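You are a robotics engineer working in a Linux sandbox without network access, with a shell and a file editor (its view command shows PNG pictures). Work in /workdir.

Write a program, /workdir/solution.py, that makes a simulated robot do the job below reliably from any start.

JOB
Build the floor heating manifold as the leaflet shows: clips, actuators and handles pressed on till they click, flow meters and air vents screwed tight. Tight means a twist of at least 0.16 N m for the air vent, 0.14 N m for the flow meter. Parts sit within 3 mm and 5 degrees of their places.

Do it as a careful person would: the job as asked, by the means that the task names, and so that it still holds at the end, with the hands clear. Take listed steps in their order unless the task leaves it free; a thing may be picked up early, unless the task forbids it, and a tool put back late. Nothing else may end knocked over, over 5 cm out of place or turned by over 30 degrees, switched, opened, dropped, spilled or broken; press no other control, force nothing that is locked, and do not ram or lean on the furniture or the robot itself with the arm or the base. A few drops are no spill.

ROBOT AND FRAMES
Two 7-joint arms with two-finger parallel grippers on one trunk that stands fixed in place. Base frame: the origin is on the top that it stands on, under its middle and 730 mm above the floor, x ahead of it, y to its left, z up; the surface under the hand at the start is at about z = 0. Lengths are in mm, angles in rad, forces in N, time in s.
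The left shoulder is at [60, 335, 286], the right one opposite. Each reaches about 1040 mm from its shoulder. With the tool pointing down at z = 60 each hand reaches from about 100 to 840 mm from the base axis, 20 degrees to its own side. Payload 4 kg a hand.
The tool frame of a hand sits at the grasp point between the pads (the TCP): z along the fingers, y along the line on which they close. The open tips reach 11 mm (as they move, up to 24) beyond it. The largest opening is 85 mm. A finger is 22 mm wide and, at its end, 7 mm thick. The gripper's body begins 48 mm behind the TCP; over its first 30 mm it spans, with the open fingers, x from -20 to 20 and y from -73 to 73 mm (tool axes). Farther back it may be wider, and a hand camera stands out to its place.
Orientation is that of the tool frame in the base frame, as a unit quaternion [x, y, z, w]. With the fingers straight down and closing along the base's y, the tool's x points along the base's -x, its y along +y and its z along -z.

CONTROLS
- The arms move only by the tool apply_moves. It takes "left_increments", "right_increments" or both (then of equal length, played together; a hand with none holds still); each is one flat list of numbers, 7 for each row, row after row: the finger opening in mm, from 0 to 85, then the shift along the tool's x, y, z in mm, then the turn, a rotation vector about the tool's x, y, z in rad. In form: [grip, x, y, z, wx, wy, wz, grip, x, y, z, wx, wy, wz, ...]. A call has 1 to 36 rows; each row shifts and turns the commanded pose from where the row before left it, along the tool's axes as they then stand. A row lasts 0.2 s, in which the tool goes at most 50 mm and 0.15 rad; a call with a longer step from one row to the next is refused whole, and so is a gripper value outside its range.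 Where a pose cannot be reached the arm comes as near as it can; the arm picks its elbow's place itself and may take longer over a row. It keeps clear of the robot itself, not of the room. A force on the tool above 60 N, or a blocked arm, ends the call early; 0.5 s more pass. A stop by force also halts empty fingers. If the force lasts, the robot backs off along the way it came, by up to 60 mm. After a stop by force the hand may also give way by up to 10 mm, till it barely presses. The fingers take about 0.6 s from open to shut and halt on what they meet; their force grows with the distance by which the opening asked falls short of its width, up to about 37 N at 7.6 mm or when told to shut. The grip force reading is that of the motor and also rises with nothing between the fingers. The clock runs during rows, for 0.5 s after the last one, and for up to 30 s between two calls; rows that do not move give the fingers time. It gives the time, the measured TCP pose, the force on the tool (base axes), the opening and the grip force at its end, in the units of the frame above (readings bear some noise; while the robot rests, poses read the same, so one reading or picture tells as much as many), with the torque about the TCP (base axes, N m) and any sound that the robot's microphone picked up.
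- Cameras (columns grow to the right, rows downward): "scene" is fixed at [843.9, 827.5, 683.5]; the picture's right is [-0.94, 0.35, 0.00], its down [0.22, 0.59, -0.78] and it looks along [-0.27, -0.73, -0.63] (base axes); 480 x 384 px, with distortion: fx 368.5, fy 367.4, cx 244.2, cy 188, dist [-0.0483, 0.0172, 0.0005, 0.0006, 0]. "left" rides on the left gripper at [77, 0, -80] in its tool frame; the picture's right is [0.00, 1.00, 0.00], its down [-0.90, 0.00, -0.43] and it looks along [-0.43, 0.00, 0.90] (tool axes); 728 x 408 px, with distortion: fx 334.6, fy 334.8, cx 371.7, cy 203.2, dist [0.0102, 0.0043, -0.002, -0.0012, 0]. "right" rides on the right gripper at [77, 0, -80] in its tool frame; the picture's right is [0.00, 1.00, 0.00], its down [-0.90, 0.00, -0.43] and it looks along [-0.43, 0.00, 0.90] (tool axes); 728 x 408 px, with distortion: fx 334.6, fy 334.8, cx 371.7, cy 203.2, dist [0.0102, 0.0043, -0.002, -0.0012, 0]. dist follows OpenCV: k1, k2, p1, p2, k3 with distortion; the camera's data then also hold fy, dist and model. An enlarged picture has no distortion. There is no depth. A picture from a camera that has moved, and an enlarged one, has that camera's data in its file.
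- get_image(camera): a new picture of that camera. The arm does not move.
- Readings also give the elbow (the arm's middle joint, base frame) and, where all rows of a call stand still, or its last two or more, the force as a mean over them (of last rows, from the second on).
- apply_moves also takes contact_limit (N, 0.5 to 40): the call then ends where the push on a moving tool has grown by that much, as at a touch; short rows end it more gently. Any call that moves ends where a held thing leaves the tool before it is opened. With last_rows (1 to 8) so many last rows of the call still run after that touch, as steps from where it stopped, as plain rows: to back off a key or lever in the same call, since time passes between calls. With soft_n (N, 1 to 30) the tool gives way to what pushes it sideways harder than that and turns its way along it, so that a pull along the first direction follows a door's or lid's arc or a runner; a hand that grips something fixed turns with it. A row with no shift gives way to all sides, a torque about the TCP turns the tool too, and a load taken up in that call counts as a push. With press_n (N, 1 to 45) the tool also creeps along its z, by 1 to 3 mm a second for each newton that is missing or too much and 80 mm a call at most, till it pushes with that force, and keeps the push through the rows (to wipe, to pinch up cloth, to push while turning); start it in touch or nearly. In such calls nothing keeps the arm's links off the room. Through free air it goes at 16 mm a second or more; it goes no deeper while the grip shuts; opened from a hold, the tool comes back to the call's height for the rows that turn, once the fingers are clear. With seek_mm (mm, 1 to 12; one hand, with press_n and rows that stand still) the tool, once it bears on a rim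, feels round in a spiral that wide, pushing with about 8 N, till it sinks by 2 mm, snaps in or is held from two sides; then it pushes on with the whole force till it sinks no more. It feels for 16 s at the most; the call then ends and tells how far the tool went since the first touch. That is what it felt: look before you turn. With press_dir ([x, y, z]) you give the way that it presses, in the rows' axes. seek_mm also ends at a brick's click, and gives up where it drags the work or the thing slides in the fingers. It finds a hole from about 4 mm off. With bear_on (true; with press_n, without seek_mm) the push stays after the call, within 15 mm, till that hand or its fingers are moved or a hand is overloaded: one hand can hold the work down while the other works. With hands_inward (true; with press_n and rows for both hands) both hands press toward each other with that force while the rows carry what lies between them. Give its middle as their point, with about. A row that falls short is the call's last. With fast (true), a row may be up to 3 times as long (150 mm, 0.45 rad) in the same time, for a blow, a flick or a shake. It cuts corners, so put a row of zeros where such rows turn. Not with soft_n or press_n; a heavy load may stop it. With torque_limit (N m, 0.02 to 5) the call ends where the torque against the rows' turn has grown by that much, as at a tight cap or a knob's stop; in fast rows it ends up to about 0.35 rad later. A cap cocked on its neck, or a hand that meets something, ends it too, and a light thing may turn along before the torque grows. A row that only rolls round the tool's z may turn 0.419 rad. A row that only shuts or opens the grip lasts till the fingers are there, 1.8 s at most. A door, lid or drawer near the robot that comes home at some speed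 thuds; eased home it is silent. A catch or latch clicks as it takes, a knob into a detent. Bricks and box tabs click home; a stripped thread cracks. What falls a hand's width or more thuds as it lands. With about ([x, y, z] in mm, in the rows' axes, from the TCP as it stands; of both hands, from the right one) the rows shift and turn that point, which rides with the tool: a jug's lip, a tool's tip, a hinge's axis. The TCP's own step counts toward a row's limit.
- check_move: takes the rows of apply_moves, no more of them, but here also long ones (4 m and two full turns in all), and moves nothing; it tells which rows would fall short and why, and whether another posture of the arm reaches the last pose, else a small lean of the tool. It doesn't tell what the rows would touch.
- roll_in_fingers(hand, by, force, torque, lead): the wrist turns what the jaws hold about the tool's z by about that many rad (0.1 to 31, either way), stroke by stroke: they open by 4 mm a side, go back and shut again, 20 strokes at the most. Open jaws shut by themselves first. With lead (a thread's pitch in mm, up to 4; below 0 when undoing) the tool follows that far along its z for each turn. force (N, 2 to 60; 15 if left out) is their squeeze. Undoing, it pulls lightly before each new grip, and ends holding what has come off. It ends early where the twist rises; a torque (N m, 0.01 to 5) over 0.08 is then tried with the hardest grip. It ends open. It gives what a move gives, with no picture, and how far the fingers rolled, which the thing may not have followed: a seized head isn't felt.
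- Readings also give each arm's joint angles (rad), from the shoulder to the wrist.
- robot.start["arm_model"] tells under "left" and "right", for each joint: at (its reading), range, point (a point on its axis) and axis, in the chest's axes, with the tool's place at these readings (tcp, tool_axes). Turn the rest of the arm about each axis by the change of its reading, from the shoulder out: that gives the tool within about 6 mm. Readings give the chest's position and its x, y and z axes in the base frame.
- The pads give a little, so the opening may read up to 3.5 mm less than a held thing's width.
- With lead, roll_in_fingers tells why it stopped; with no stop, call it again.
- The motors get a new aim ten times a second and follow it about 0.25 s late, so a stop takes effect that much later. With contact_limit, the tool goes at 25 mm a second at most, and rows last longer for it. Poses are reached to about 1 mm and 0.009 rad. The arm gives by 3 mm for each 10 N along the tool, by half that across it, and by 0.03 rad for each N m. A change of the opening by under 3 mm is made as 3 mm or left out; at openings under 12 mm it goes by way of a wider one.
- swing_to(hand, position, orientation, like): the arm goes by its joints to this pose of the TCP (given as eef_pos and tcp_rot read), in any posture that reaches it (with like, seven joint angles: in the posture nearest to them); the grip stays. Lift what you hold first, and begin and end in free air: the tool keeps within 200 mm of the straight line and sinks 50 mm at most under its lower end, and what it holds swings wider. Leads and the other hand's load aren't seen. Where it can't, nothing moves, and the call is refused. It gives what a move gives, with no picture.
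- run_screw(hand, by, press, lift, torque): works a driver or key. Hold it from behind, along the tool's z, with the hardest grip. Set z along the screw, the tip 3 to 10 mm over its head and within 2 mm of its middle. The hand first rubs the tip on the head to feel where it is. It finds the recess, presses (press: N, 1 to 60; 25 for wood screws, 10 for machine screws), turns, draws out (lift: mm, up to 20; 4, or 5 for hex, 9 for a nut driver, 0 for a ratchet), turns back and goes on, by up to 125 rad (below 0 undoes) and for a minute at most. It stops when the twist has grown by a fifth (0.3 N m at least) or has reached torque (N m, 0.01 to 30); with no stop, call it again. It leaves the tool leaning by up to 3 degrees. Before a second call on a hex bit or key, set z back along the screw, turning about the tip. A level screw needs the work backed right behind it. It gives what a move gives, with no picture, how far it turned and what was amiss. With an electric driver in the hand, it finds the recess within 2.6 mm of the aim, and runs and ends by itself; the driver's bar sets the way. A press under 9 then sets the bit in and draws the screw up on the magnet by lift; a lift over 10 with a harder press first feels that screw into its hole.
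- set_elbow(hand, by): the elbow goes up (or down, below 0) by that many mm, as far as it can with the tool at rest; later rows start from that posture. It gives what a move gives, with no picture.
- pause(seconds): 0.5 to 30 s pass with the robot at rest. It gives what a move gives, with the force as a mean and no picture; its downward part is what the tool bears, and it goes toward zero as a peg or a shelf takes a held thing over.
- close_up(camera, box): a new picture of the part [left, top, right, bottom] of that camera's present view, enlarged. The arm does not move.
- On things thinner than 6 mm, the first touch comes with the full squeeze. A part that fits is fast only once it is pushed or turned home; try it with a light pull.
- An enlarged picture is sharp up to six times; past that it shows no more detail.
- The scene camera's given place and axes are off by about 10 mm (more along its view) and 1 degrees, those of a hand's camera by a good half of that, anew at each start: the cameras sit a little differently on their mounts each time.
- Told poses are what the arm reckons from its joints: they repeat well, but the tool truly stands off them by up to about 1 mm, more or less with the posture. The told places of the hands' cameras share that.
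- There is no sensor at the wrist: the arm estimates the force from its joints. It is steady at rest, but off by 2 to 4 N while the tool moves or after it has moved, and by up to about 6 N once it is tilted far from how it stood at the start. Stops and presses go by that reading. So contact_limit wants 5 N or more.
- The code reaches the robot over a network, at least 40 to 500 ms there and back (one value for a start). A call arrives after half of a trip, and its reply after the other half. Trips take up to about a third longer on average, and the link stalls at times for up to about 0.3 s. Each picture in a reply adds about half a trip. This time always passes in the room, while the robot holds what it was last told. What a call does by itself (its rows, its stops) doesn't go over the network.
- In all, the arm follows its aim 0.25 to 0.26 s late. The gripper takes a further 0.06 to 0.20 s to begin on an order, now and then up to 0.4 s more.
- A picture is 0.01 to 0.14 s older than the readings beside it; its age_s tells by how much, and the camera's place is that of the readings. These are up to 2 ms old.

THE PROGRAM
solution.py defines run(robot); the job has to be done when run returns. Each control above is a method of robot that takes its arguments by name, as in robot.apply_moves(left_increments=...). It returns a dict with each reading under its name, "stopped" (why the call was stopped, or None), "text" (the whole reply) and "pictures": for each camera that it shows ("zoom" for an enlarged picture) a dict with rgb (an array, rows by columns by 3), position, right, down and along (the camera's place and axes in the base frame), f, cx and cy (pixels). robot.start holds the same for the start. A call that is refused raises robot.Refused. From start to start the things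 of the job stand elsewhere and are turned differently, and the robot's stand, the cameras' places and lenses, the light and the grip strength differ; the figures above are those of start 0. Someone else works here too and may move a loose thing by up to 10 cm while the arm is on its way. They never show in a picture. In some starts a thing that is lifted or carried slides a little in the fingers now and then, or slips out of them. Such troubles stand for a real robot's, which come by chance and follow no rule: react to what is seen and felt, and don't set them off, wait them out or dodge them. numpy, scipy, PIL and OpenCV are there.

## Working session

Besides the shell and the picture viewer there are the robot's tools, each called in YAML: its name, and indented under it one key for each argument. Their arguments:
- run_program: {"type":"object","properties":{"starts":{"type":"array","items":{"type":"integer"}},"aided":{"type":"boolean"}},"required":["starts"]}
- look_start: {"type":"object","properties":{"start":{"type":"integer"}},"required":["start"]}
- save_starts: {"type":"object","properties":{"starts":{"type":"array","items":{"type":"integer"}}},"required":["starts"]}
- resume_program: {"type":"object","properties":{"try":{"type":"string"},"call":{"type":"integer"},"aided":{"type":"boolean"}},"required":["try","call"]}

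Start 0 reads:
clock: 0.0
left_eef_pos: [430.7, 160.9, 337.6]
left_tcp_rot: [0.0, 1.0, 0.0, 0.0]
left_contact_force: [0.0, 0.0, 0.0]
left_ft_torque: [0.0, 0.0, 0.0]
left_opening: 85.2
left_grasp_force: 0.1
left_joint angles: [-0.016, 0.284, -0.597, 1.477, 0.159, 1.429, 2.557]
left_elbow: [175.2, 338.0, 691.0]
right_eef_pos: [434.2, -151.2, 265.9]
right_tcp_rot: [0.0, 1.0, 0.0, 0.0]
right_contact_force: [0.0, 0.0, 0.0]
right_ft_torque: [0.0, 0.0, 0.0]
right_opening: 85.2
right_grasp_force: 0.0
right_joint angles: [-0.021, 0.363, -0.642, 1.63, 0.227, 1.225, 2.475]
right_elbow: [205.0, -340.1, 681.0]
chest position: [0.1, 0.0, 285.8]
chest axes: [[1.0, 0.0, 0.0], [0.0, 1.0, 0.0], [0.0, 0.0, 1.0]]
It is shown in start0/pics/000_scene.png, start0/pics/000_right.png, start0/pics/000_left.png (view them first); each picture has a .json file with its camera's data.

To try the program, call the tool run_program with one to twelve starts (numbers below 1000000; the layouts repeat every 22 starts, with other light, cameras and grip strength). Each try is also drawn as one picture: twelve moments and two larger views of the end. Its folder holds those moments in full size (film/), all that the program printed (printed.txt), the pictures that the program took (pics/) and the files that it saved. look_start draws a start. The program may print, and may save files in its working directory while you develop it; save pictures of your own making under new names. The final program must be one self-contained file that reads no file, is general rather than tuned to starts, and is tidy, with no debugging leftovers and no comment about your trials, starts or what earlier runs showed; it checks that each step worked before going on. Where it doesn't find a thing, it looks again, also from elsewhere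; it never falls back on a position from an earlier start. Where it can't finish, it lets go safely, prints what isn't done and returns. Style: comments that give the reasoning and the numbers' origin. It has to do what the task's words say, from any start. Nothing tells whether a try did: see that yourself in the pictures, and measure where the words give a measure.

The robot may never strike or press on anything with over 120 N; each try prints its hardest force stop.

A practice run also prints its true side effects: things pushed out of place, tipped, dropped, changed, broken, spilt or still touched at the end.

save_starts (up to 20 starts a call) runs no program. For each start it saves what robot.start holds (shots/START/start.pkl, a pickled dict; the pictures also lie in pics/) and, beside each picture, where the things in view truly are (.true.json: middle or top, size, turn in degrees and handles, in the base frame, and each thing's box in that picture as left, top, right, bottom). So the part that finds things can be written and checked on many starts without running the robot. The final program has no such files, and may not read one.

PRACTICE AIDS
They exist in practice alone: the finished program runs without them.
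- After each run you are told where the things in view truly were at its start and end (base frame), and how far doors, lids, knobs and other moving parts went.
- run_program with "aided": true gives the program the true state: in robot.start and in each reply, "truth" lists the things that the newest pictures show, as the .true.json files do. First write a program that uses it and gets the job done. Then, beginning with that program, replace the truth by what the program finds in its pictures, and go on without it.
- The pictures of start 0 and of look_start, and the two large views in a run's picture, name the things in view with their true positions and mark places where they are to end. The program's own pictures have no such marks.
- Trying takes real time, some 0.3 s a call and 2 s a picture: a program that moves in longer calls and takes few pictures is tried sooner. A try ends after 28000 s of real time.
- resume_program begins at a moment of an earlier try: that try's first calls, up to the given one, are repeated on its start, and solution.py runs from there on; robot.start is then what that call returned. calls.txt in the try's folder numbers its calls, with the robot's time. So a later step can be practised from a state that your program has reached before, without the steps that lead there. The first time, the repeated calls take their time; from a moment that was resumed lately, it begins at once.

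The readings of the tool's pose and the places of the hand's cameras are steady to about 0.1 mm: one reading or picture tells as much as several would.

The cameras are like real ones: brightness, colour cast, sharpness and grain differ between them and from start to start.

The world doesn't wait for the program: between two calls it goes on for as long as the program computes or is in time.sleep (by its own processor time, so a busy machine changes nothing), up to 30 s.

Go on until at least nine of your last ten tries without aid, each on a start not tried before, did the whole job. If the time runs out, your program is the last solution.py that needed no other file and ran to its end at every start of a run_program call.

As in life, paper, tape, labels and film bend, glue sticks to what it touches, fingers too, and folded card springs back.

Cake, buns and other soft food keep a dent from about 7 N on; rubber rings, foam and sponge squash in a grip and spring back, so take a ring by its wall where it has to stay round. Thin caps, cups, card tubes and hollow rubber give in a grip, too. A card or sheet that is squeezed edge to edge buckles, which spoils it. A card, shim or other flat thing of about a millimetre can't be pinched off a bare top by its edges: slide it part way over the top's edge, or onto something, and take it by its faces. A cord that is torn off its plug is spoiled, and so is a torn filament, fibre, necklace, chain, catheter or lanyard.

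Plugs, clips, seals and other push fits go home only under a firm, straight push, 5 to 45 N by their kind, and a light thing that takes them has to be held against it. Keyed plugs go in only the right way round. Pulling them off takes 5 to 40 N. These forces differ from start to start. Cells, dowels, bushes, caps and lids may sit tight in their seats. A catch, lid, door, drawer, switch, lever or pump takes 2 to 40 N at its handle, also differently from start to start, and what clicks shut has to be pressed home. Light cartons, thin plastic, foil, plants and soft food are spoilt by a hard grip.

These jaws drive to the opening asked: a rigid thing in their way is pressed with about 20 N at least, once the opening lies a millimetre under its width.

```bash
cd /workdir; ls -laR . | head -50; cat start0/pics/*.json; nproc; free -g; python3 -c "import cv2, scipy, numpy; print(cv2.__version__, scipy.__version__, numpy.__version__)"
```

```text
.:
total 16
drwxr-xr-x  4 agent agent 4096 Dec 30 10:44 .
drwxr-xr-x 22 root  root  4096 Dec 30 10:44 ..
drwxr-xr-x  2 agent agent 4096 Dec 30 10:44 pics
drwxr-xr-x  3 agent agent 4096 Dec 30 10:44 start0

./pics:
total 8
drwxr-xr-x 2 agent agent 4096 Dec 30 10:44 .
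drwxr-xr-x 4 agent agent 4096 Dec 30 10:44 ..

./start0:
total 12
drwxr-xr-x 3 agent agent 4096 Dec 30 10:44 .
drwxr-xr-x 4 agent agent 4096 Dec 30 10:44 ..
drwxr-xr-x 2 agent agent 4096 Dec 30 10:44 pics

./start0/pics:
total 1088
drwxr-xr-x 2 agent agent   4096 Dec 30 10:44 .
drwxr-xr-x 3 agent agent   4096 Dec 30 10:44 ..
-rw-r--r-- 1 agent agent    268 Jan  1  1970 000_left.json
-rw-r--r-- 1 agent agent 413303 Jan  1  1970 000_left.png
-rw-r--r-- 1 agent agent    271 Jan  1  1970 000_right.json
-rw-r--r-- 1 agent agent 376495 Jan  1  1970 000_right.png
-rw-r--r-- 1 agent agent    272 Jan  1  1970 000_scene.json
-rw-r--r-- 1 agent agent 301002 Jan  1  1970 000_scene.png
{"position": [354.1, 161.2, 418.2], "right": [-0.0005, 1.0, 0.001], "down": [0.9035, 0.0001, 0.4286], "along": [0.4286, 0.0011, -0.9035], "f": 334.6, "cx": 371.7, "cy": 203.2, "fy": 334.8, "dist": [0.0102, 0.0043, -0.002, -0.0012, 0], "model": "radial", "age_s": 0.03}{"position": [358.1, -152.2, 346.0], "right": [-0.0004, 1.0, 0.0014], "down": [0.9032, -0.0002, 0.4294], "along": [0.4294, 0.0014, -0.9032], "f": 334.6, "cx": 371.7, "cy": 203.2, "fy": 334.8, "dist": [0.0102, 0.0043, -0.002, -0.0012, 0], "model": "radial", "age_s": 0.02}{"position": [843.9, 827.5, 683.5], "right": [-0.9381, 0.3463, 0.0], "down": [0.2171, 0.5883, -0.779], "along": [-0.2697, -0.7308, -0.6271], "f": 368.5, "cx": 244.2, "cy": 188.0, "fy": 367.4, "dist": [-0.0483, 0.0172, 0.0005, 0.0006, 0], "model": "radial", "age_s": 0.046}2
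               total        used        free      shared  buff/cache   available
Mem:               3           0           3           0           0           3
Swap:              0           0           0
4.12.0 1.16.1 2.3.5
```

View /workdir/start0/pics/000_scene.png

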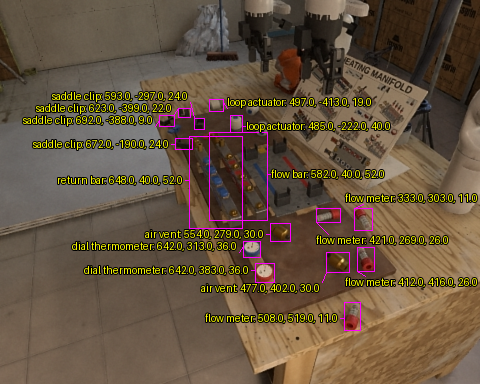

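View /workdir/start0/pics/000_right.png

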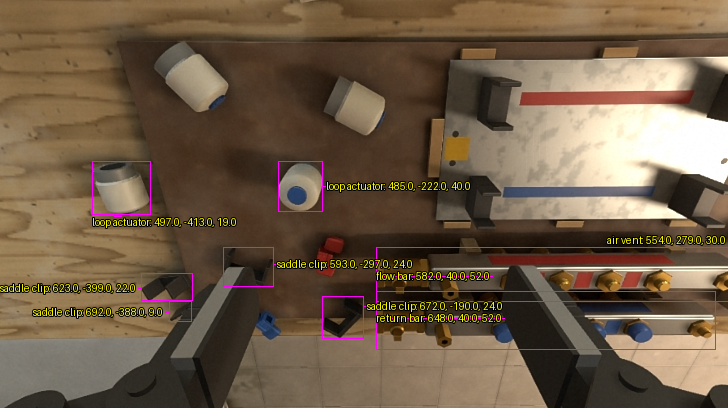

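View /workdir/start0/pics/000_left.png

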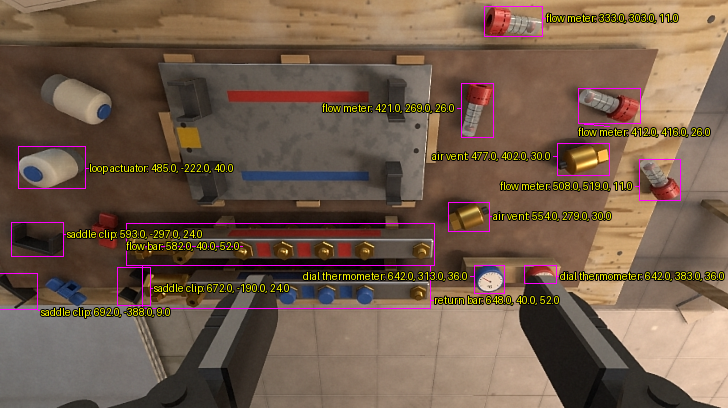

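save_starts:
  starts: [0,1,2,3,4,5,6,7,8,9,10,11,12,13,14,15,16,17,18,19]

```text
shots/0: start.pkl, pics/000_scene.true.json, pics/000_right.true.json, pics/000_left.true.json
shots/1: start.pkl, pics/000_scene.true.json, pics/000_right.true.json, pics/000_left.true.json
shots/2: start.pkl, pics/000_scene.true.json, pics/000_right.true.json, pics/000_left.true.json
shots/3: start.pkl, pics/000_scene.true.json, pics/000_right.true.json, pics/000_left.true.json
shots/4: start.pkl, pics/000_scene.true.json, pics/000_right.true.json, pics/000_left.true.json
shots/5: start.pkl, pics/000_scene.true.json, pics/000_right.true.json, pics/000_left.true.json
shots/6: start.pkl, pics/000_scene.true.json, pics/000_right.true.json, pics/000_left.true.json
shots/7: start.pkl, pics/000_scene.true.json, pics/000_right.true.json, pics/000_left.true.json
shots/8: start.pkl, pics/000_scene.true.json, pics/000_right.true.json, pics/000_left.true.json
shots/9: start.pkl, pics/000_scene.true.json, pics/000_right.true.json, pics/000_left.true.json
shots/10: start.pkl, pics/000_scene.true.json, pics/000_right.true.json, pics/000_left.true.json
shots/11: start.pkl, pics/000_scene.true.json, pics/000_right.true.json, pics/000_left.true.json
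shots/12: start.pkl, pics/000_scene.true.json, pics/000_right.true.json, pics/000_left.true.json
shots/13: start.pkl, pics/000_scene.true.json, pics/000_right.true.json, pics/000_left.true.json
shots/14: start.pkl, pics/000_scene.true.json, pics/000_right.true.json, pics/000_left.true.json
shots/15: start.pkl, pics/000_scene.true.json, pics/000_right.true.json, pics/000_left.true.json
shots/16: start.pkl, pics/000_scene.true.json, pics/000_right.true.json, pics/000_left.true.json
shots/17: start.pkl, pics/000_scene.true.json, pics/000_right.true.json, pics/000_left.true.json
shots/18: start.pkl, pics/000_scene.true.json, pics/000_right.true.json, pics/000_left.true.json
shots/19: start.pkl, pics/000_scene.true.json, pics/000_right.true.json, pics/000_left.true.json
```

look_start:
  start: 1

```text
clock: 0.0
left_eef_pos: [423.7, 180.1, 350.2]
left_tcp_rot: [-0.001, 1.0, 0.0, 0.0]
left_contact_force: [0.0, 0.0, 0.0]
left_ft_torque: [0.0, 0.0, 0.0]
left_opening: 85.2
left_grasp_force: 0.0
left_joint angles: [0.038, 0.223, -0.447, 1.489, 0.096, 1.452, 2.653]
left_elbow: [151.2, 332.2, 696.9]
right_eef_pos: [430.9, -163.2, 358.1]
right_tcp_rot: [0.0, 1.0, 0.0, 0.001]
right_contact_force: [0.0, 0.0, 0.0]
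right_ft_torque: [0.0, 0.0, 0.0]
right_opening: 85.2
right_grasp_force: 0.0
right_joint angles: [-0.162, 0.318, -0.819, 1.419, 0.23, 1.503, 2.494]
right_elbow: [183.9, -357.9, 687.0]
chest position: [-0.1, -0.1, 285.7]
chest axes: [[1.0, 0.0, 0.0], [0.0, 1.0, 0.0], [0.0, 0.0, 1.0]]
pictures: runs/002_start1/pics/000_scene.png, runs/002_start1/pics/000_right.png, runs/002_start1/pics/000_left.png
```

```bash
cd /workdir; ls -R shots/0 runs; python3 -c "
import json
for c in ['scene','left','right']:
    d=json.load(open(f'shots/0/pics/000_{c}.true.json'))
    print(c)
    if isinstance(d,dict):
        for k,v in d.items():
            if isinstance(v,list):
                for e in v: print('  ',k,e)
            else: print(k,v)
    else:
        for e in d: print('  ',e)
"
python3 -c "
import pickle
d=pickle.load(open('/workdir/shots/0/start.pkl','rb'))
for k,v in d.items():
    if k=='pictures':
        for c,p in v.items(): print(c,{a:(b.shape if hasattr(b,'shape') and b.ndim==3 else b) for a,b in p.items()})
    else: print(k,v)
"
```

```text
runs:
002_start1

runs/002_start1:
pics

runs/002_start1/pics:
000_left.json
000_left.png
000_right.json
000_right.png
000_scene.json
000_scene.png

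shots/0:
pics
start.pkl

shots/0/pics:
000_left.json
000_left.png
000_left.true.json
000_right.json
000_right.png
000_right.true.json
000_scene.json
000_scene.png
000_scene.true.json
scene
time_s 0.0
   things {'name': 'flow bar', 'centre': [582.0, 40.0, 52.0], 'size': [377.0, 30.0, 68.0], 'yaw': 90.0, 'tilt': 0, 'foot_top_z': [18.0, 86.0], 'box': [209, 132, 267, 220]}
   things {'name': 'dial thermometer', 'centre': [642.0, 383.0, 36.0], 'size': [38.0, 38.0, 32.0], 'yaw': 90.0, 'tilt': 0, 'foot_top_z': [20.0, 52.0], 'box': [255, 263, 274, 282]}
   things {'name': 'return bar', 'centre': [648.0, 40.0, 52.0], 'size': [377.0, 30.0, 68.0], 'yaw': 90.0, 'tilt': 0, 'foot_top_z': [18.0, 86.0], 'box': [189, 136, 242, 228]}
   things {'name': 'dial thermometer', 'centre': [642.0, 313.0, 36.0], 'size': [38.0, 38.0, 32.0], 'yaw': 90.0, 'tilt': 0, 'foot_top_z': [20.0, 52.0], 'box': [243, 241, 260, 257]}
   things {'name': 'saddle clip', 'centre': [623.0, -399.0, 22.0], 'size': [18.0, 48.0, 28.0], 'yaw': 18.0, 'tilt': 160, 'foot_top_z': [0.0, 44.0], 'box': [178, 108, 190, 117]}
   things {'name': 'saddle clip', 'centre': [692.0, -388.0, 9.0], 'size': [18.0, 48.0, 28.0], 'yaw': 155.0, 'tilt': 90, 'foot_top_z': [0.0, 18.0], 'box': [159, 115, 174, 126]}
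   things {'name': 'saddle clip', 'centre': [593.0, -297.0, 24.0], 'size': [18.0, 48.0, 28.0], 'yaw': -21.0, 'tilt': 90, 'foot_top_z': [15.0, 33.0], 'box': [194, 118, 204, 129]}
   things {'name': 'saddle clip', 'centre': [672.0, -190.0, 24.0], 'size': [18.0, 48.0, 28.0], 'yaw': 29.0, 'tilt': 90, 'foot_top_z': [15.0, 33.0], 'box': [175, 138, 192, 149]}
   things {'name': 'flow meter', 'centre': [333.0, 303.0, 11.0], 'size': [25.0, 25.0, 56.0], 'yaw': 172.0, 'tilt': 97, 'foot_top_z': [-7.0, 29.0], 'box': [354, 208, 372, 230]}
   things {'name': 'flow meter', 'centre': [508.0, 519.0, 11.0], 'size': [25.0, 25.0, 56.0], 'yaw': -48.0, 'tilt': 97, 'foot_top_z': [-5.0, 27.0], 'box': [344, 302, 360, 330]}
   things {'name': 'flow meter', 'centre': [421.0, 269.0, 26.0], 'size': [25.0, 25.0, 56.0], 'yaw': -43.0, 'tilt': 97, 'foot_top_z': [10.0, 43.0], 'box': [316, 208, 340, 222]}
   things {'name': 'flow meter', 'centre': [412.0, 416.0, 26.0], 'size': [25.0, 25.0, 56.0], 'yaw': -175.0, 'tilt': 97, 'foot_top_z': [8.0, 45.0], 'box': [357, 247, 374, 271]}
   things {'name': 'air vent', 'centre': [554.0, 279.0, 30.0], 'size': [30.0, 30.0, 50.0], 'yaw': -159.0, 'tilt': 90, 'foot_top_z': [12.0, 47.0], 'box': [270, 223, 290, 241]}
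   things {'name': 'air vent', 'centre': [477.0, 402.0, 30.0], 'size': [30.0, 30.0, 50.0], 'yaw': -158.0, 'tilt': 90, 'foot_top_z': [13.0, 47.0], 'box': [326, 252, 349, 272]}
   things {'name': 'loop actuator', 'centre': [485.0, -222.0, 40.0], 'size': [38.0, 38.0, 50.0], 'yaw': 90.0, 'tilt': 0, 'foot_top_z': [15.0, 65.0], 'box': [230, 115, 242, 132]}
   things {'name': 'loop actuator', 'centre': [497.0, -413.0, 19.0], 'size': [38.0, 38.0, 50.0], 'yaw': -87.0, 'tilt': 91, 'foot_top_z': [-5.0, 43.0], 'box': [209, 99, 223, 111]}
left
time_s 0.0
   things {'name': 'flow bar', 'centre': [582.0, 40.0, 52.0], 'size': [377.0, 30.0, 68.0], 'yaw': 90.0, 'tilt': 0, 'foot_top_z': [18.0, 86.0], 'box': [126, 223, 434, 265]}
   things {'name': 'dial thermometer', 'centre': [642.0, 383.0, 36.0], 'size': [38.0, 38.0, 32.0], 'yaw': 90.0, 'tilt': 0, 'foot_top_z': [20.0, 52.0], 'box': [524, 265, 556, 283]}
   things {'name': 'return bar', 'centre': [648.0, 40.0, 52.0], 'size': [377.0, 30.0, 68.0], 'yaw': 90.0, 'tilt': 0, 'foot_top_z': [18.0, 86.0], 'box': [142, 265, 430, 308]}
   things {'name': 'dial thermometer', 'centre': [642.0, 313.0, 36.0], 'size': [38.0, 38.0, 32.0], 'yaw': 90.0, 'tilt': 0, 'foot_top_z': [20.0, 52.0], 'box': [474, 265, 504, 293]}
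   things {'name': 'saddle clip', 'centre': [623.0, -399.0, 22.0], 'size': [18.0, 48.0, 28.0], 'yaw': 18.0, 'tilt': 160, 'foot_top_z': [0.0, 44.0]}
   things {'name': 'saddle clip', 'centre': [692.0, -388.0, 9.0], 'size': [18.0, 48.0, 28.0], 'yaw': 155.0, 'tilt': 90, 'foot_top_z': [0.0, 18.0], 'box': [-5, 273, 37, 309]}
   things {'name': 'saddle clip', 'centre': [593.0, -297.0, 24.0], 'size': [18.0, 48.0, 28.0], 'yaw': -21.0, 'tilt': 90, 'foot_top_z': [15.0, 33.0], 'box': [11, 222, 63, 256]}
   things {'name': 'saddle clip', 'centre': [672.0, -190.0, 24.0], 'size': [18.0, 48.0, 28.0], 'yaw': 29.0, 'tilt': 90, 'foot_top_z': [15.0, 33.0], 'box': [117, 267, 150, 305]}
   things {'name': 'flow meter', 'centre': [333.0, 303.0, 11.0], 'size': [25.0, 25.0, 56.0], 'yaw': 172.0, 'tilt': 97, 'foot_top_z': [-7.0, 29.0], 'box': [484, 6, 542, 36]}
   things {'name': 'flow meter', 'centre': [508.0, 519.0, 11.0], 'size': [25.0, 25.0, 56.0], 'yaw': -48.0, 'tilt': 97, 'foot_top_z': [-5.0, 27.0], 'box': [639, 159, 680, 200]}
   things {'name': 'flow meter', 'centre': [421.0, 269.0, 26.0], 'size': [25.0, 25.0, 56.0], 'yaw': -43.0, 'tilt': 97, 'foot_top_z': [10.0, 43.0], 'box': [461, 83, 493, 137]}
   things {'name': 'flow meter', 'centre': [412.0, 416.0, 26.0], 'size': [25.0, 25.0, 56.0], 'yaw': -175.0, 'tilt': 97, 'foot_top_z': [8.0, 45.0], 'box': [578, 88, 640, 123]}
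   things {'name': 'air vent', 'centre': [554.0, 279.0, 30.0], 'size': [30.0, 30.0, 50.0], 'yaw': -159.0, 'tilt': 90, 'foot_top_z': [12.0, 47.0], 'box': [448, 202, 489, 231]}
   things {'name': 'air vent', 'centre': [477.0, 402.0, 30.0], 'size': [30.0, 30.0, 50.0], 'yaw': -158.0, 'tilt': 90, 'foot_top_z': [13.0, 47.0], 'box': [557, 143, 609, 175]}
   things {'name': 'loop actuator', 'centre': [485.0, -222.0, 40.0], 'size': [38.0, 38.0, 50.0], 'yaw': 90.0, 'tilt': 0, 'foot_top_z': [15.0, 65.0], 'box': [18, 146, 85, 188]}
   things {'name': 'loop actuator', 'centre': [497.0, -413.0, 19.0], 'size': [38.0, 38.0, 50.0], 'yaw': -87.0, 'tilt': 91, 'foot_top_z': [-5.0, 43.0]}
right
time_s 0.0
   things {'name': 'flow bar', 'centre': [582.0, 40.0, 52.0], 'size': [377.0, 30.0, 68.0], 'yaw': 90.0, 'tilt': 0, 'foot_top_z': [18.0, 86.0], 'box': [376, 247, 744, 301]}
   things {'name': 'dial thermometer', 'centre': [642.0, 383.0, 36.0], 'size': [38.0, 38.0, 32.0], 'yaw': 90.0, 'tilt': 0, 'foot_top_z': [20.0, 52.0]}
   things {'name': 'return bar', 'centre': [648.0, 40.0, 52.0], 'size': [377.0, 30.0, 68.0], 'yaw': 90.0, 'tilt': 0, 'foot_top_z': [18.0, 86.0], 'box': [376, 291, 715, 349]}
   things {'name': 'dial thermometer', 'centre': [642.0, 313.0, 36.0], 'size': [38.0, 38.0, 32.0], 'yaw': 90.0, 'tilt': 0, 'foot_top_z': [20.0, 52.0]}
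   things {'name': 'saddle clip', 'centre': [623.0, -399.0, 22.0], 'size': [18.0, 48.0, 28.0], 'yaw': 18.0, 'tilt': 160, 'foot_top_z': [0.0, 44.0], 'box': [141, 273, 192, 300]}
   things {'name': 'saddle clip', 'centre': [692.0, -388.0, 9.0], 'size': [18.0, 48.0, 28.0], 'yaw': 155.0, 'tilt': 90, 'foot_top_z': [0.0, 18.0], 'box': [169, 301, 191, 321]}
   things {'name': 'saddle clip', 'centre': [593.0, -297.0, 24.0], 'size': [18.0, 48.0, 28.0], 'yaw': -21.0, 'tilt': 90, 'foot_top_z': [15.0, 33.0], 'box': [223, 247, 273, 286]}
   things {'name': 'saddle clip', 'centre': [672.0, -190.0, 24.0], 'size': [18.0, 48.0, 28.0], 'yaw': 29.0, 'tilt': 90, 'foot_top_z': [15.0, 33.0], 'box': [322, 296, 363, 338]}
   things {'name': 'flow meter', 'centre': [333.0, 303.0, 11.0], 'size': [25.0, 25.0, 56.0], 'yaw': 172.0, 'tilt': 97, 'foot_top_z': [-7.0, 29.0]}
   things {'name': 'flow meter', 'centre': [508.0, 519.0, 11.0], 'size': [25.0, 25.0, 56.0], 'yaw': -48.0, 'tilt': 97, 'foot_top_z': [-5.0, 27.0]}
   things {'name': 'flow meter', 'centre': [421.0, 269.0, 26.0], 'size': [25.0, 25.0, 56.0], 'yaw': -43.0, 'tilt': 97, 'foot_top_z': [10.0, 43.0]}
   things {'name': 'flow meter', 'centre': [412.0, 416.0, 26.0], 'size': [25.0, 25.0, 56.0], 'yaw': -175.0, 'tilt': 97, 'foot_top_z': [8.0, 45.0]}
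   things {'name': 'air vent', 'centre': [554.0, 279.0, 30.0], 'size': [30.0, 30.0, 50.0], 'yaw': -159.0, 'tilt': 90, 'foot_top_z': [12.0, 47.0], 'box': [729, 229, 745, 256]}
   things {'name': 'air vent', 'centre': [477.0, 402.0, 30.0], 'size': [30.0, 30.0, 50.0], 'yaw': -158.0, 'tilt': 90, 'foot_top_z': [13.0, 47.0]}
   things {'name': 'loop actuator', 'centre': [485.0, -222.0, 40.0], 'size': [38.0, 38.0, 50.0], 'yaw': 90.0, 'tilt': 0, 'foot_top_z': [15.0, 65.0], 'box': [278, 161, 322, 211]}
   things {'name': 'loop actuator', 'centre': [497.0, -413.0, 19.0], 'size': [38.0, 38.0, 50.0], 'yaw': -87.0, 'tilt': 91, 'foot_top_z': [-5.0, 43.0], 'box': [92, 161, 150, 214]}
stopped None
text clock: 0.0
left_eef_pos: [430.7, 160.9, 337.6]
left_tcp_rot: [0.0, 1.0, 0.0, 0.0]
left_contact_force: [0.0, 0.0, 0.0]
left_ft_torque: [0.0, 0.0, 0.0]
left_opening: 85.2
left_grasp_force: 0.1
left_joint angles: [-0.016, 0.284, -0.597, 1.477, 0.159, 1.429, 2.557]
left_elbow: [175.2, 338.0, 691.0]
right_eef_pos: [434.2, -151.2, 265.9]
right_tcp_rot: [0.0, 1.0, 0.0, 0.0]
right_contact_force: [0.0, 0.0, 0.0]
right_ft_torque: [0.0, 0.0, 0.0]
right_opening: 85.2
right_grasp_force: 0.0
right_joint angles: [-0.021, 0.363, -0.642, 1.63, 0.227, 1.225, 2.475]
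right_elbow: [205.0, -340.1, 681.0]
chest position: [0.1, 0.0, 285.8]
chest axes: [[1.0, 0.0, 0.0], [0.0, 1.0, 0.0], [0.0, 0.0, 1.0]]
clock 0.0
left_eef_pos [430.7, 160.9, 337.6]
left_tcp_rot [0.0, 1.0, 0.0, 0.0]
left_contact_force [0.0, 0.0, 0.0]
left_ft_torque [0.0, 0.0, 0.0]
left_opening 85.2
left_grasp_force 0.1
left_joint angles [-0.016, 0.284, -0.597, 1.477, 0.159, 1.429, 2.557]
left_elbow [175.2, 338.0, 691.0]
right_eef_pos [434.2, -151.2, 265.9]
right_tcp_rot [0.0, 1.0, 0.0, 0.0]
right_contact_force [0.0, 0.0, 0.0]
right_ft_torque [0.0, 0.0, 0.0]
right_opening 85.2
right_grasp_force 0.0
right_joint angles [-0.021, 0.363, -0.642, 1.63, 0.227, 1.225, 2.475]
right_elbow [205.0, -340.1, 681.0]
chest position [0.1, 0.0, 285.8]
chest axes [[1.0, 0.0, 0.0], [0.0, 1.0, 0.0], [0.0, 0.0, 1.0]]
scene {'position': array([843.9, 827.5, 683.5]), 'right': array([-0.9381,  0.3463,  0.    ]), 'down': array([ 0.2171,  0.5883, -0.779 ]), 'along': array([-0.2697, -0.7308, -0.6271]), 'f': 368.5, 'cx': 244.2, 'cy': 188.0, 'fy': 367.4, 'dist': array([-0.0483,  0.0172,  0.0005,  0.0006,  0.    ]), 'model': 'radial', 'age_s': 0.046, 'rgb': (384, 480, 3)}
right {'position': array([ 358.1, -152.2,  346. ]), 'right': array([-4.0e-04,  1.0e+00,  1.4e-03]), 'down': array([ 9.032e-01, -2.000e-04,  4.294e-01]), 'along': array([ 0.4294,  0.0014, -0.9032]), 'f': 334.6, 'cx': 371.7, 'cy': 203.2, 'fy': 334.8, 'dist': array([ 0.0102,  0.0043, -0.002 , -0.0012,  0.    ]), 'model': 'radial', 'age_s': 0.02, 'rgb': (408, 728, 3)}
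left {'position': array([354.1, 161.2, 418.2]), 'right': array([-5.e-04,  1.e+00,  1.e-03]), 'down': array([9.035e-01, 1.000e-04, 4.286e-01]), 'along': array([ 0.4286,  0.0011, -0.9035]), 'f': 334.6, 'cx': 371.7, 'cy': 203.2, 'fy': 334.8, 'dist': array([ 0.0102,  0.0043, -0.002 , -0.0012,  0.    ]), 'model': 'radial', 'age_s': 0.03, 'rgb': (408, 728, 3)}
arm_model {'left': {'at': [-0.01623, 0.28501, -0.59655, 1.4769, 0.15952, 1.42908, 2.55708], 'range': [[-3.05433, 3.05433], [-2.19911, 2.19911], [-3.05433, 3.05433], [0.03491, 2.53073], [-3.05433, 3.05433], [-2.04204, 2.04204], [-3.05433, 3.05433]], 'point': [[60.0, 330.0, -128.3], [59.9, 335.4, 0.0], [118.9, 342.7, 201.9], [174.7, 338.3, 404.8], [343.5, 219.2, 376.3], [430.9, 161.2, 361.3], [430.7, 161.0, 193.9]], 'axis': [[0.0, 0.0, -1.0], [-0.0162, 0.9999, 0.0], [0.2811, 0.0045, 0.9597], [0.5256, 0.8359, -0.1579], [0.8257, -0.546, -0.1416], [0.5515, 0.8342, -0.0007], [-0.0006, -0.0004, -1.0]], 'slides': [False, False, False, False, False, False, False], 'tcp': [430.6, 160.9, 51.8], 'tool_axes': [[-1.0, -0.0004, 0.0006], [-0.0004, 1.0, -0.0004], [-0.0006, -0.0004, -1.0]]}, 'right': {'at': [-0.02129, 0.36233, -0.64246, 1.62961, 0.22759, 1.22522, 2.47453], 'range': [[-3.05433, 3.05433], [-2.19911, 2.19911], [-3.05433, 3.05433], [0.03491, 2.53073], [-3.05433, 3.05433], [-2.04204, 2.04204], [-3.05433, 3.05433]], 'point': [[60.0, -330.0, -128.3], [59.9, -335.4, 0.0], [134.3, -343.3, 196.8], [205.4, -339.7, 394.8], [356.0, -213.1, 325.7], [434.2, -151.3, 289.8], [434.1, -151.1, 122.4]], 'axis': [[0.0, 0.0, 1.0], [0.0213, 0.9998, 0.0], [-0.3544, 0.0075, -0.9351], [-0.5431, 0.8124, 0.2124], [-0.739, -0.5825, 0.3383], [-0.619, 0.7854, 0.0], [-0.0003, -0.0003, 1.0]], 'slides': [False, False, False, False, False, False, False], 'tcp':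 [434.2, -151.1, -19.7], 'tool_axes': [[-1.0, -0.0004, -0.0003], [-0.0004, 1.0, 0.0003], [0.0003, 0.0003, -1.0]]}}
```

View /workdir/runs/002_start1/pics/000_scene.png

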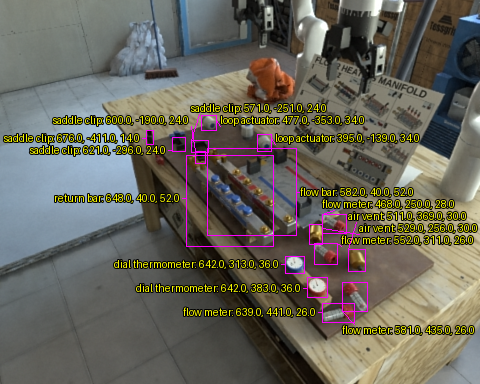

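View /workdir/runs/002_start1/pics/000_left.png

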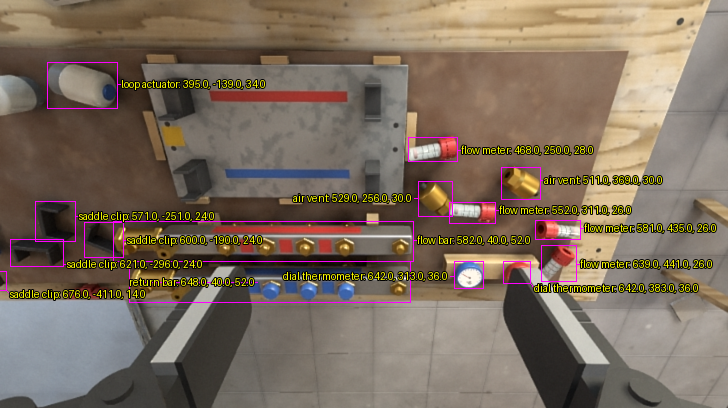

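```bash
cd /workdir; cat > tool_mont.py <<'E'
import sys, cv2, numpy as np
def mont(files, cols, out, scale=1.0, label=True):
    ims=[cv2.imread(f) if isinstance(f,str) else f for f in files]
    ims=[cv2.resize(i,None,fx=scale,fy=scale,interpolation=cv2.INTER_AREA if scale<1 else cv2.INTER_CUBIC) for i in ims]
    h=max(i.shape[0] for i in ims); w=max(i.shape[1] for i in ims)
    rows=(len(ims)+cols-1)//cols
    M=np.zeros((rows*h,cols*w,3),np.uint8)
    for k,i in enumerate(ims):
        r,c=divmod(k,cols); M[r*h:r*h+i.shape[0],c*w:c*w+i.shape[1]]=i
        if label: cv2.putText(M,str(k),(c*w+3,r*h+16),0,0.55,(0,255,255),2)
    cv2.imwrite(out,M)
if __name__=='__main__':
    mont(sys.argv[4:],int(sys.argv[2]),sys.argv[1],float(sys.argv[3]))
E
mkdir -p v; python3 tool_mont.py v/m1.png 4 1.0 $(for i in $(seq 0 11); do echo shots/$i/pics/000_scene.png; done)
python3 - <<'E'
import json,pickle
for s in range(20):
    T={}
    for c in ['scene','left','right']:
        for e in json.load(open(f'/workdir/shots/{s}/pics/000_{c}.true.json'))['things']:
            T[(e['name'],tuple(e['centre']))]=e
    d=pickle.load(open(f'/workdir/shots/{s}/start.pkl','rb'))
    print(s,d['left_eef_pos'],d['right_eef_pos'],d['chest position'],d['pictures']['scene']['position'])
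    print('   ',' | '.join(f"{k[0].split()[-1][:5]} {int(k[1][0])},{int(k[1][1])},{int(k[1][2])} t{e['tilt']}" for k,e in sorted(T.items())))
E
cat > solution.py <<'E'
import numpy as np
from PIL import Image
def run(robot):
    r=robot.close_up(camera="scene", box=[290,40,450,180])
    print(r['text'])
    r=robot.close_up(camera="scene", box=[150,100,340,260])
E
```

```text
0 [430.7, 160.9, 337.6] [434.2, -151.2, 265.9] [0.1, 0.0, 285.8] [843.9 827.5 683.5]
    vent 477,402,30 t90 | vent 554,279,30 t90 | therm 642,313,36 t0 | therm 642,383,36 t0 | bar 582,40,52 t0 | meter 333,303,11 t97 | meter 412,416,26 t97 | meter 421,269,26 t97 | meter 508,519,11 t97 | actua 485,-222,40 t0 | actua 497,-413,19 t91 | bar 648,40,52 t0 | clip 593,-297,24 t90 | clip 623,-399,22 t160 | clip 672,-190,24 t90 | clip 692,-388,9 t90
1 [423.7, 180.1, 350.2] [430.9, -163.2, 358.1] [-0.1, -0.1, 285.7] [1010.8  678.3  652.4]
    vent 511,369,30 t90 | vent 529,256,30 t90 | therm 642,313,36 t0 | therm 642,383,36 t0 | bar 582,40,52 t0 | meter 468,250,28 t88 | meter 552,311,26 t97 | meter 581,435,26 t97 | meter 639,441,26 t97 | actua 395,-139,34 t91 | actua 477,-353,34 t91 | bar 648,40,52 t0 | clip 571,-251,24 t90 | clip 600,-190,24 t90 | clip 621,-296,24 t90 | clip 676,-411,14 t180
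2 [433.4, 155.8, 336.8] [486.9, -242.1, 322.0] [0.1, -0.0, 285.8] [1019.8  609.8 1218.9]
    vent 379,416,30 t90 | vent 433,257,30 t90 | therm 642,313,36 t0 | therm 642,383,36 t0 | bar 582,40,52 t0 | meter 427,407,26 t97 | meter 527,263,26 t97 | meter 566,384,26 t97 | meter 626,253,26 t97 | actua 299,-239,19 t91 | actua 456,-151,34 t91 | bar 648,40,52 t0 | clip 568,-247,29 t0 | clip 597,-365,24 t90 | clip 598,-205,24 t90 | clip 665,-281,24 t90
3 [447.9, 308.5, 254.1] [442.1, -125.8, 255.1] [0.1, 0.2, 285.6] [ 872.4 -645.9  742. ]
    vent 226,337,15 t90 | vent 495,443,30 t90 | therm 642,313,36 t0 | therm 642,383,36 t0 | bar 582,40,52 t0 | meter 380,424,26 t97 | meter 392,506,11 t97 | meter 556,320,26 t97 | meter 623,427,26 t97 | actua 442,-151,34 t91 | actua 468,-295,34 t91 | bar 648,40,52 t0 | clip 525,-409,14 t180 | clip 555,-247,24 t90 | clip 568,-197,29 t0 | clip 672,-393,17 t64
4 [435.8, 146.4, 284.9] [432.0, -157.6, 289.8] [-0.2, 0.1, 285.8] [ 868.3 -695.2  750.7]
    vent 473,330,30 t90 | vent 543,274,30 t90 | therm 642,313,36 t0 | therm 642,383,36 t0 | bar 582,40,52 t0 | meter 364,348,23 t90 | meter 423,324,26 t97 | meter 561,324,26 t97 | meter 652,255,26 t97 | actua 415,-154,34 t91 | actua 472,-210,34 t91 | bar 648,40,52 t0 | clip 528,-310,24 t90 | clip 538,-400,22 t159 | clip 617,-292,24 t90 | clip 682,-289,21 t70
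5 [433.3, 153.8, 273.8] [443.3, -119.8, 331.7] [-0.0, -0.0, 285.9] [872.7 636.8 833.8]
    vent 557,432,30 t90 | vent 629,257,30 t90 | therm 642,313,36 t0 | therm 642,383,36 t0 | bar 582,40,52 t0 | meter 374,374,26 t97 | meter 430,450,26 t100 | meter 453,264,26 t97 | meter 518,299,26 t97 | actua 396,-213,34 t91 | actua 464,-231,34 t91 | bar 648,40,52 t0 | clip 554,-354,24 t90 | clip 613,-195,24 t90 | clip 627,-340,24 t90 | clip 668,-404,9 t90
6 [425.3, 174.9, 316.2] [499.1, -335.2, 244.5] [-0.2, -0.0, 285.7] [1619.9  163.1  866. ]
    vent 626,161,30 t90 | vent 743,308,30 t90 | therm 746,121,36 t0 | therm 795,170,36 t0 | bar 511,-29,52 t0 | meter 685,186,26 t97 | meter 710,-10,11 t97 | meter 805,255,26 t99 | meter 913,229,11 t97 | actua 172,-237,34 t91 | actua 278,-150,34 t91 | bar 558,-76,52 t0 | clip 205,-343,17 t90 | clip 227,-293,29 t0 | clip 294,-246,24 t90 | clip 388,-233,24 t90
7 [440.2, 132.4, 308.5] [502.2, -207.0, 266.6] [-0.0, 0.1, 285.8] [1092.3  525.9  830.7]
    vent 419,253,30 t90 | vent 553,306,30 t90 | therm 642,263,36 t0 | therm 642,333,36 t0 | bar 582,-10,52 t0 | meter 371,327,26 t97 | meter 445,427,21 t120 | meter 492,387,26 t97 | meter 523,226,26 t97 | actua 371,-280,34 t91 | actua 443,-196,34 t91 | bar 648,-10,52 t0 | clip 568,-347,29 t0 | clip 605,-403,24 t90 | clip 668,-254,24 t90 | clip 692,-376,20 t72
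8 [404.4, 219.4, 357.0] [428.0, -168.2, 308.3] [0.0, 0.0, 285.9] [ 926.9 -514.8  898.3]
    vent 513,382,30 t90 | vent 549,283,30 t90 | therm 642,263,36 t0 | therm 642,333,36 t0 | bar 582,-10,52 t0 | meter 256,369,11 t97 | meter 381,257,26 t97 | meter 573,372,26 t97 | meter 656,464,11 t97 | actua 469,-241,34 t91 | actua 479,-305,34 t91 | bar 648,-10,52 t0 | clip 530,-423,24 t90 | clip 568,-247,29 t0 | clip 581,-331,24 t90 | clip 648,-368,24 t90
9 [410.6, 207.0, 359.8] [440.6, -132.2, 272.3] [0.1, 0.1, 285.8] [1067.8 -508.6  809.3]
    vent 392,460,30 t90 | vent 535,408,30 t90 | therm 642,313,36 t0 | therm 642,383,36 t0 | bar 582,40,52 t0 | meter 392,353,26 t97 | meter 447,379,26 t97 | meter 482,249,26 t97 | meter 546,269,26 t97 | actua 485,-302,40 t0 | actua 525,-178,34 t91 | bar 648,40,52 t0 | clip 531,-402,17 t90 | clip 568,-321,24 t90 | clip 630,-209,24 t90 | clip 631,-323,24 t90
10 [437.9, 140.3, 317.1] [477.7, -258.8, 296.6] [0.0, 0.1, 285.8] [ 1332.7 -1208.8  1161. ]
    vent 412,325,30 t90 | vent 432,205,30 t90 | therm 642,213,36 t0 | therm 642,283,36 t0 | bar 582,-60,52 t0 | meter 363,211,26 t97 | meter 504,282,26 t97 | meter 556,357,26 t97 | meter 670,351,25 t99 | actua 485,-402,40 t0 | actua 485,-322,40 t0 | bar 648,-60,52 t0 | clip 540,-345,24 t90 | clip 568,-397,29 t0 | clip 628,-341,24 t90 | clip 688,-372,24 t90
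11 [400.8, 226.1, 302.1] [451.8, -85.6, 304.1] [-0.2, 0.0, 286.0] [917.5 654.1 806.3]
    vent 528,328,30 t90 | vent 534,391,30 t90 | therm 642,313,36 t0 | therm 642,383,36 t0 | bar 582,40,52 t0 | meter 261,347,11 t97 | meter 385,423,26 t97 | meter 386,470,21 t120 | meter 492,445,26 t97 | actua 484,-269,34 t91 | actua 500,-354,34 t91 | bar 648,40,52 t0 | clip 552,-245,24 t90 | clip 558,-318,24 t90 | clip 592,-400,17 t90 | clip 692,-370,17 t90
12 [441.8, 125.9, 272.4] [477.3, -259.2, 311.8] [0.1, 0.1, 285.8] [969.8 397.2 905. ]
    vent 365,323,30 t90 | vent 483,222,30 t90 | therm 642,213,36 t0 | therm 642,283,36 t0 | bar 582,-60,52 t0 | meter 427,211,26 t97 | meter 520,395,11 t97 | meter 548,327,26 t97 | meter 625,167,26 t97 | actua 426,-231,34 t91 | actua 503,-460,34 t91 | bar 648,-60,52 t0 | clip 568,-297,29 t0 | clip 572,-492,17 t90 | clip 602,-358,24 t90 | clip 674,-500,9 t90
13 [438.3, 137.7, 306.8] [492.8, -229.5, 306.9] [0.0, -0.2, 285.9] [1021.2  735.8 1145.1]
    vent 556,160,30 t90 | vent 615,337,30 t90 | therm 642,213,36 t0 | therm 642,283,36 t0 | bar 582,-60,52 t0 | meter 388,230,26 t97 | meter 397,177,26 t97 | meter 423,433,11 t97 | meter 428,319,26 t97 | actua 448,-251,34 t91 | actua 511,-432,34 t91 | bar 648,-60,52 t0 | clip 558,-493,19 t90 | clip 568,-297,29 t0 | clip 570,-421,24 t90 | clip 677,-336,24 t90
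14 [402.2, 223.8, 318.1] [432.4, -156.9, 324.2] [0.1, 0.0, 285.9] [ 816.9 -967.4 1033.6]
    vent 505,458,30 t90 | vent 590,303,30 t90 | therm 642,313,36 t0 | therm 642,383,36 t0 | bar 582,41,52 t0 | meter 392,361,26 t97 | meter 444,314,26 t97 | meter 508,299,26 t97 | meter 587,395,26 t97 | actua 273,-228,19 t91 | actua 490,-196,34 t91 | bar 648,41,52 t0 | clip 552,-317,24 t90 | clip 556,-394,18 t90 | clip 568,-247,29 t0 | clip 642,-395,18 t80
15 [357.4, 118.3, 361.1] [469.8, -273.3, 255.1] [-0.1, 0.0, 285.9] [892.  445.  989.2]
    vent 462,182,30 t90 | vent 655,346,30 t90 | therm 642,213,36 t0 | therm 642,283,36 t0 | bar 582,-60,52 t0 | meter 376,337,26 t97 | meter 427,410,11 t97 | meter 461,390,11 t97 | meter 562,187,26 t97 | actua 391,-602,19 t91 | actua 491,-384,34 t91 | bar 648,-60,52 t0 | clip 530,-433,24 t90 | clip 576,-349,24 t90 | clip 667,-404,24 t90 | clip 682,-462,24 t90
16 [435.2, 148.5, 347.6] [428.5, -167.2, 334.4] [0.0, -0.0, 285.8] [866.1 498.5 938. ]
    vent 491,357,30 t90 | vent 512,240,30 t90 | therm 592,263,36 t0 | therm 592,333,36 t0 | bar 532,-10,52 t0 | meter 318,446,11 t97 | meter 336,233,26 t97 | meter 436,402,26 t97 | meter 591,386,26 t97 | actua 360,-211,34 t91 | actua 380,-284,34 t91 | bar 598,-10,52 t0 | clip 478,-409,24 t90 | clip 518,-297,29 t0 | clip 518,-247,29 t0 | clip 546,-387,24 t90
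17 [411.5, 205.7, 342.8] [499.5, -335.5, 244.5] [-0.2, -0.0, 285.7] [1082.5  532.1 1216.5]
    vent 528,408,30 t90 | vent 569,229,30 t90 | therm 642,263,36 t0 | therm 642,333,36 t0 | bar 582,-10,52 t0 | meter 368,222,26 t97 | meter 398,313,26 t97 | meter 416,368,26 t97 | meter 468,254,26 t97 | actua 438,-427,34 t90 | actua 463,-242,34 t91 | bar 648,-10,52 t0 | clip 536,-447,18 t90 | clip 546,-302,24 t90 | clip 567,-360,24 t90 | clip 568,-247,29 t0
18 [443.0, 123.1, 301.2] [410.3, -206.3, 360.0] [-0.1, -0.0, 285.8] [ 993.1 -635.3  835.6]
    vent 457,151,30 t90 | vent 502,263,30 t90 | therm 642,213,36 t0 | therm 642,283,36 t0 | bar 582,-60,52 t0 | meter 485,431,11 t97 | meter 536,139,26 t97 | meter 551,202,26 t97 | meter 588,306,26 t97 | actua 409,-250,34 t91 | actua 462,-519,19 t91 | bar 648,-60,52 t0 | clip 531,-343,24 t90 | clip 580,-300,24 t90 | clip 586,-393,24 t90 | clip 638,-343,24 t90
19 [469.4, 273.0, 287.3] [439.9, -135.5, 279.5] [0.0, 0.0, 285.8] [1073.  -474.1  851.5]
    vent 404,478,21 t134 | vent 409,412,30 t90 | therm 642,313,36 t0 | therm 642,383,36 t0 | bar 582,40,52 t0 | meter 435,348,26 t97 | meter 438,291,26 t97 | meter 531,260,26 t97 | meter 555,490,11 t97 | actua 485,-222,40 t0 | actua 506,-318,34 t91 | bar 648,40,52 t0 | clip 568,-347,29 t0 | clip 585,-200,24 t90 | clip 684,-394,18 t77 | clip 688,-225,21 t70
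```

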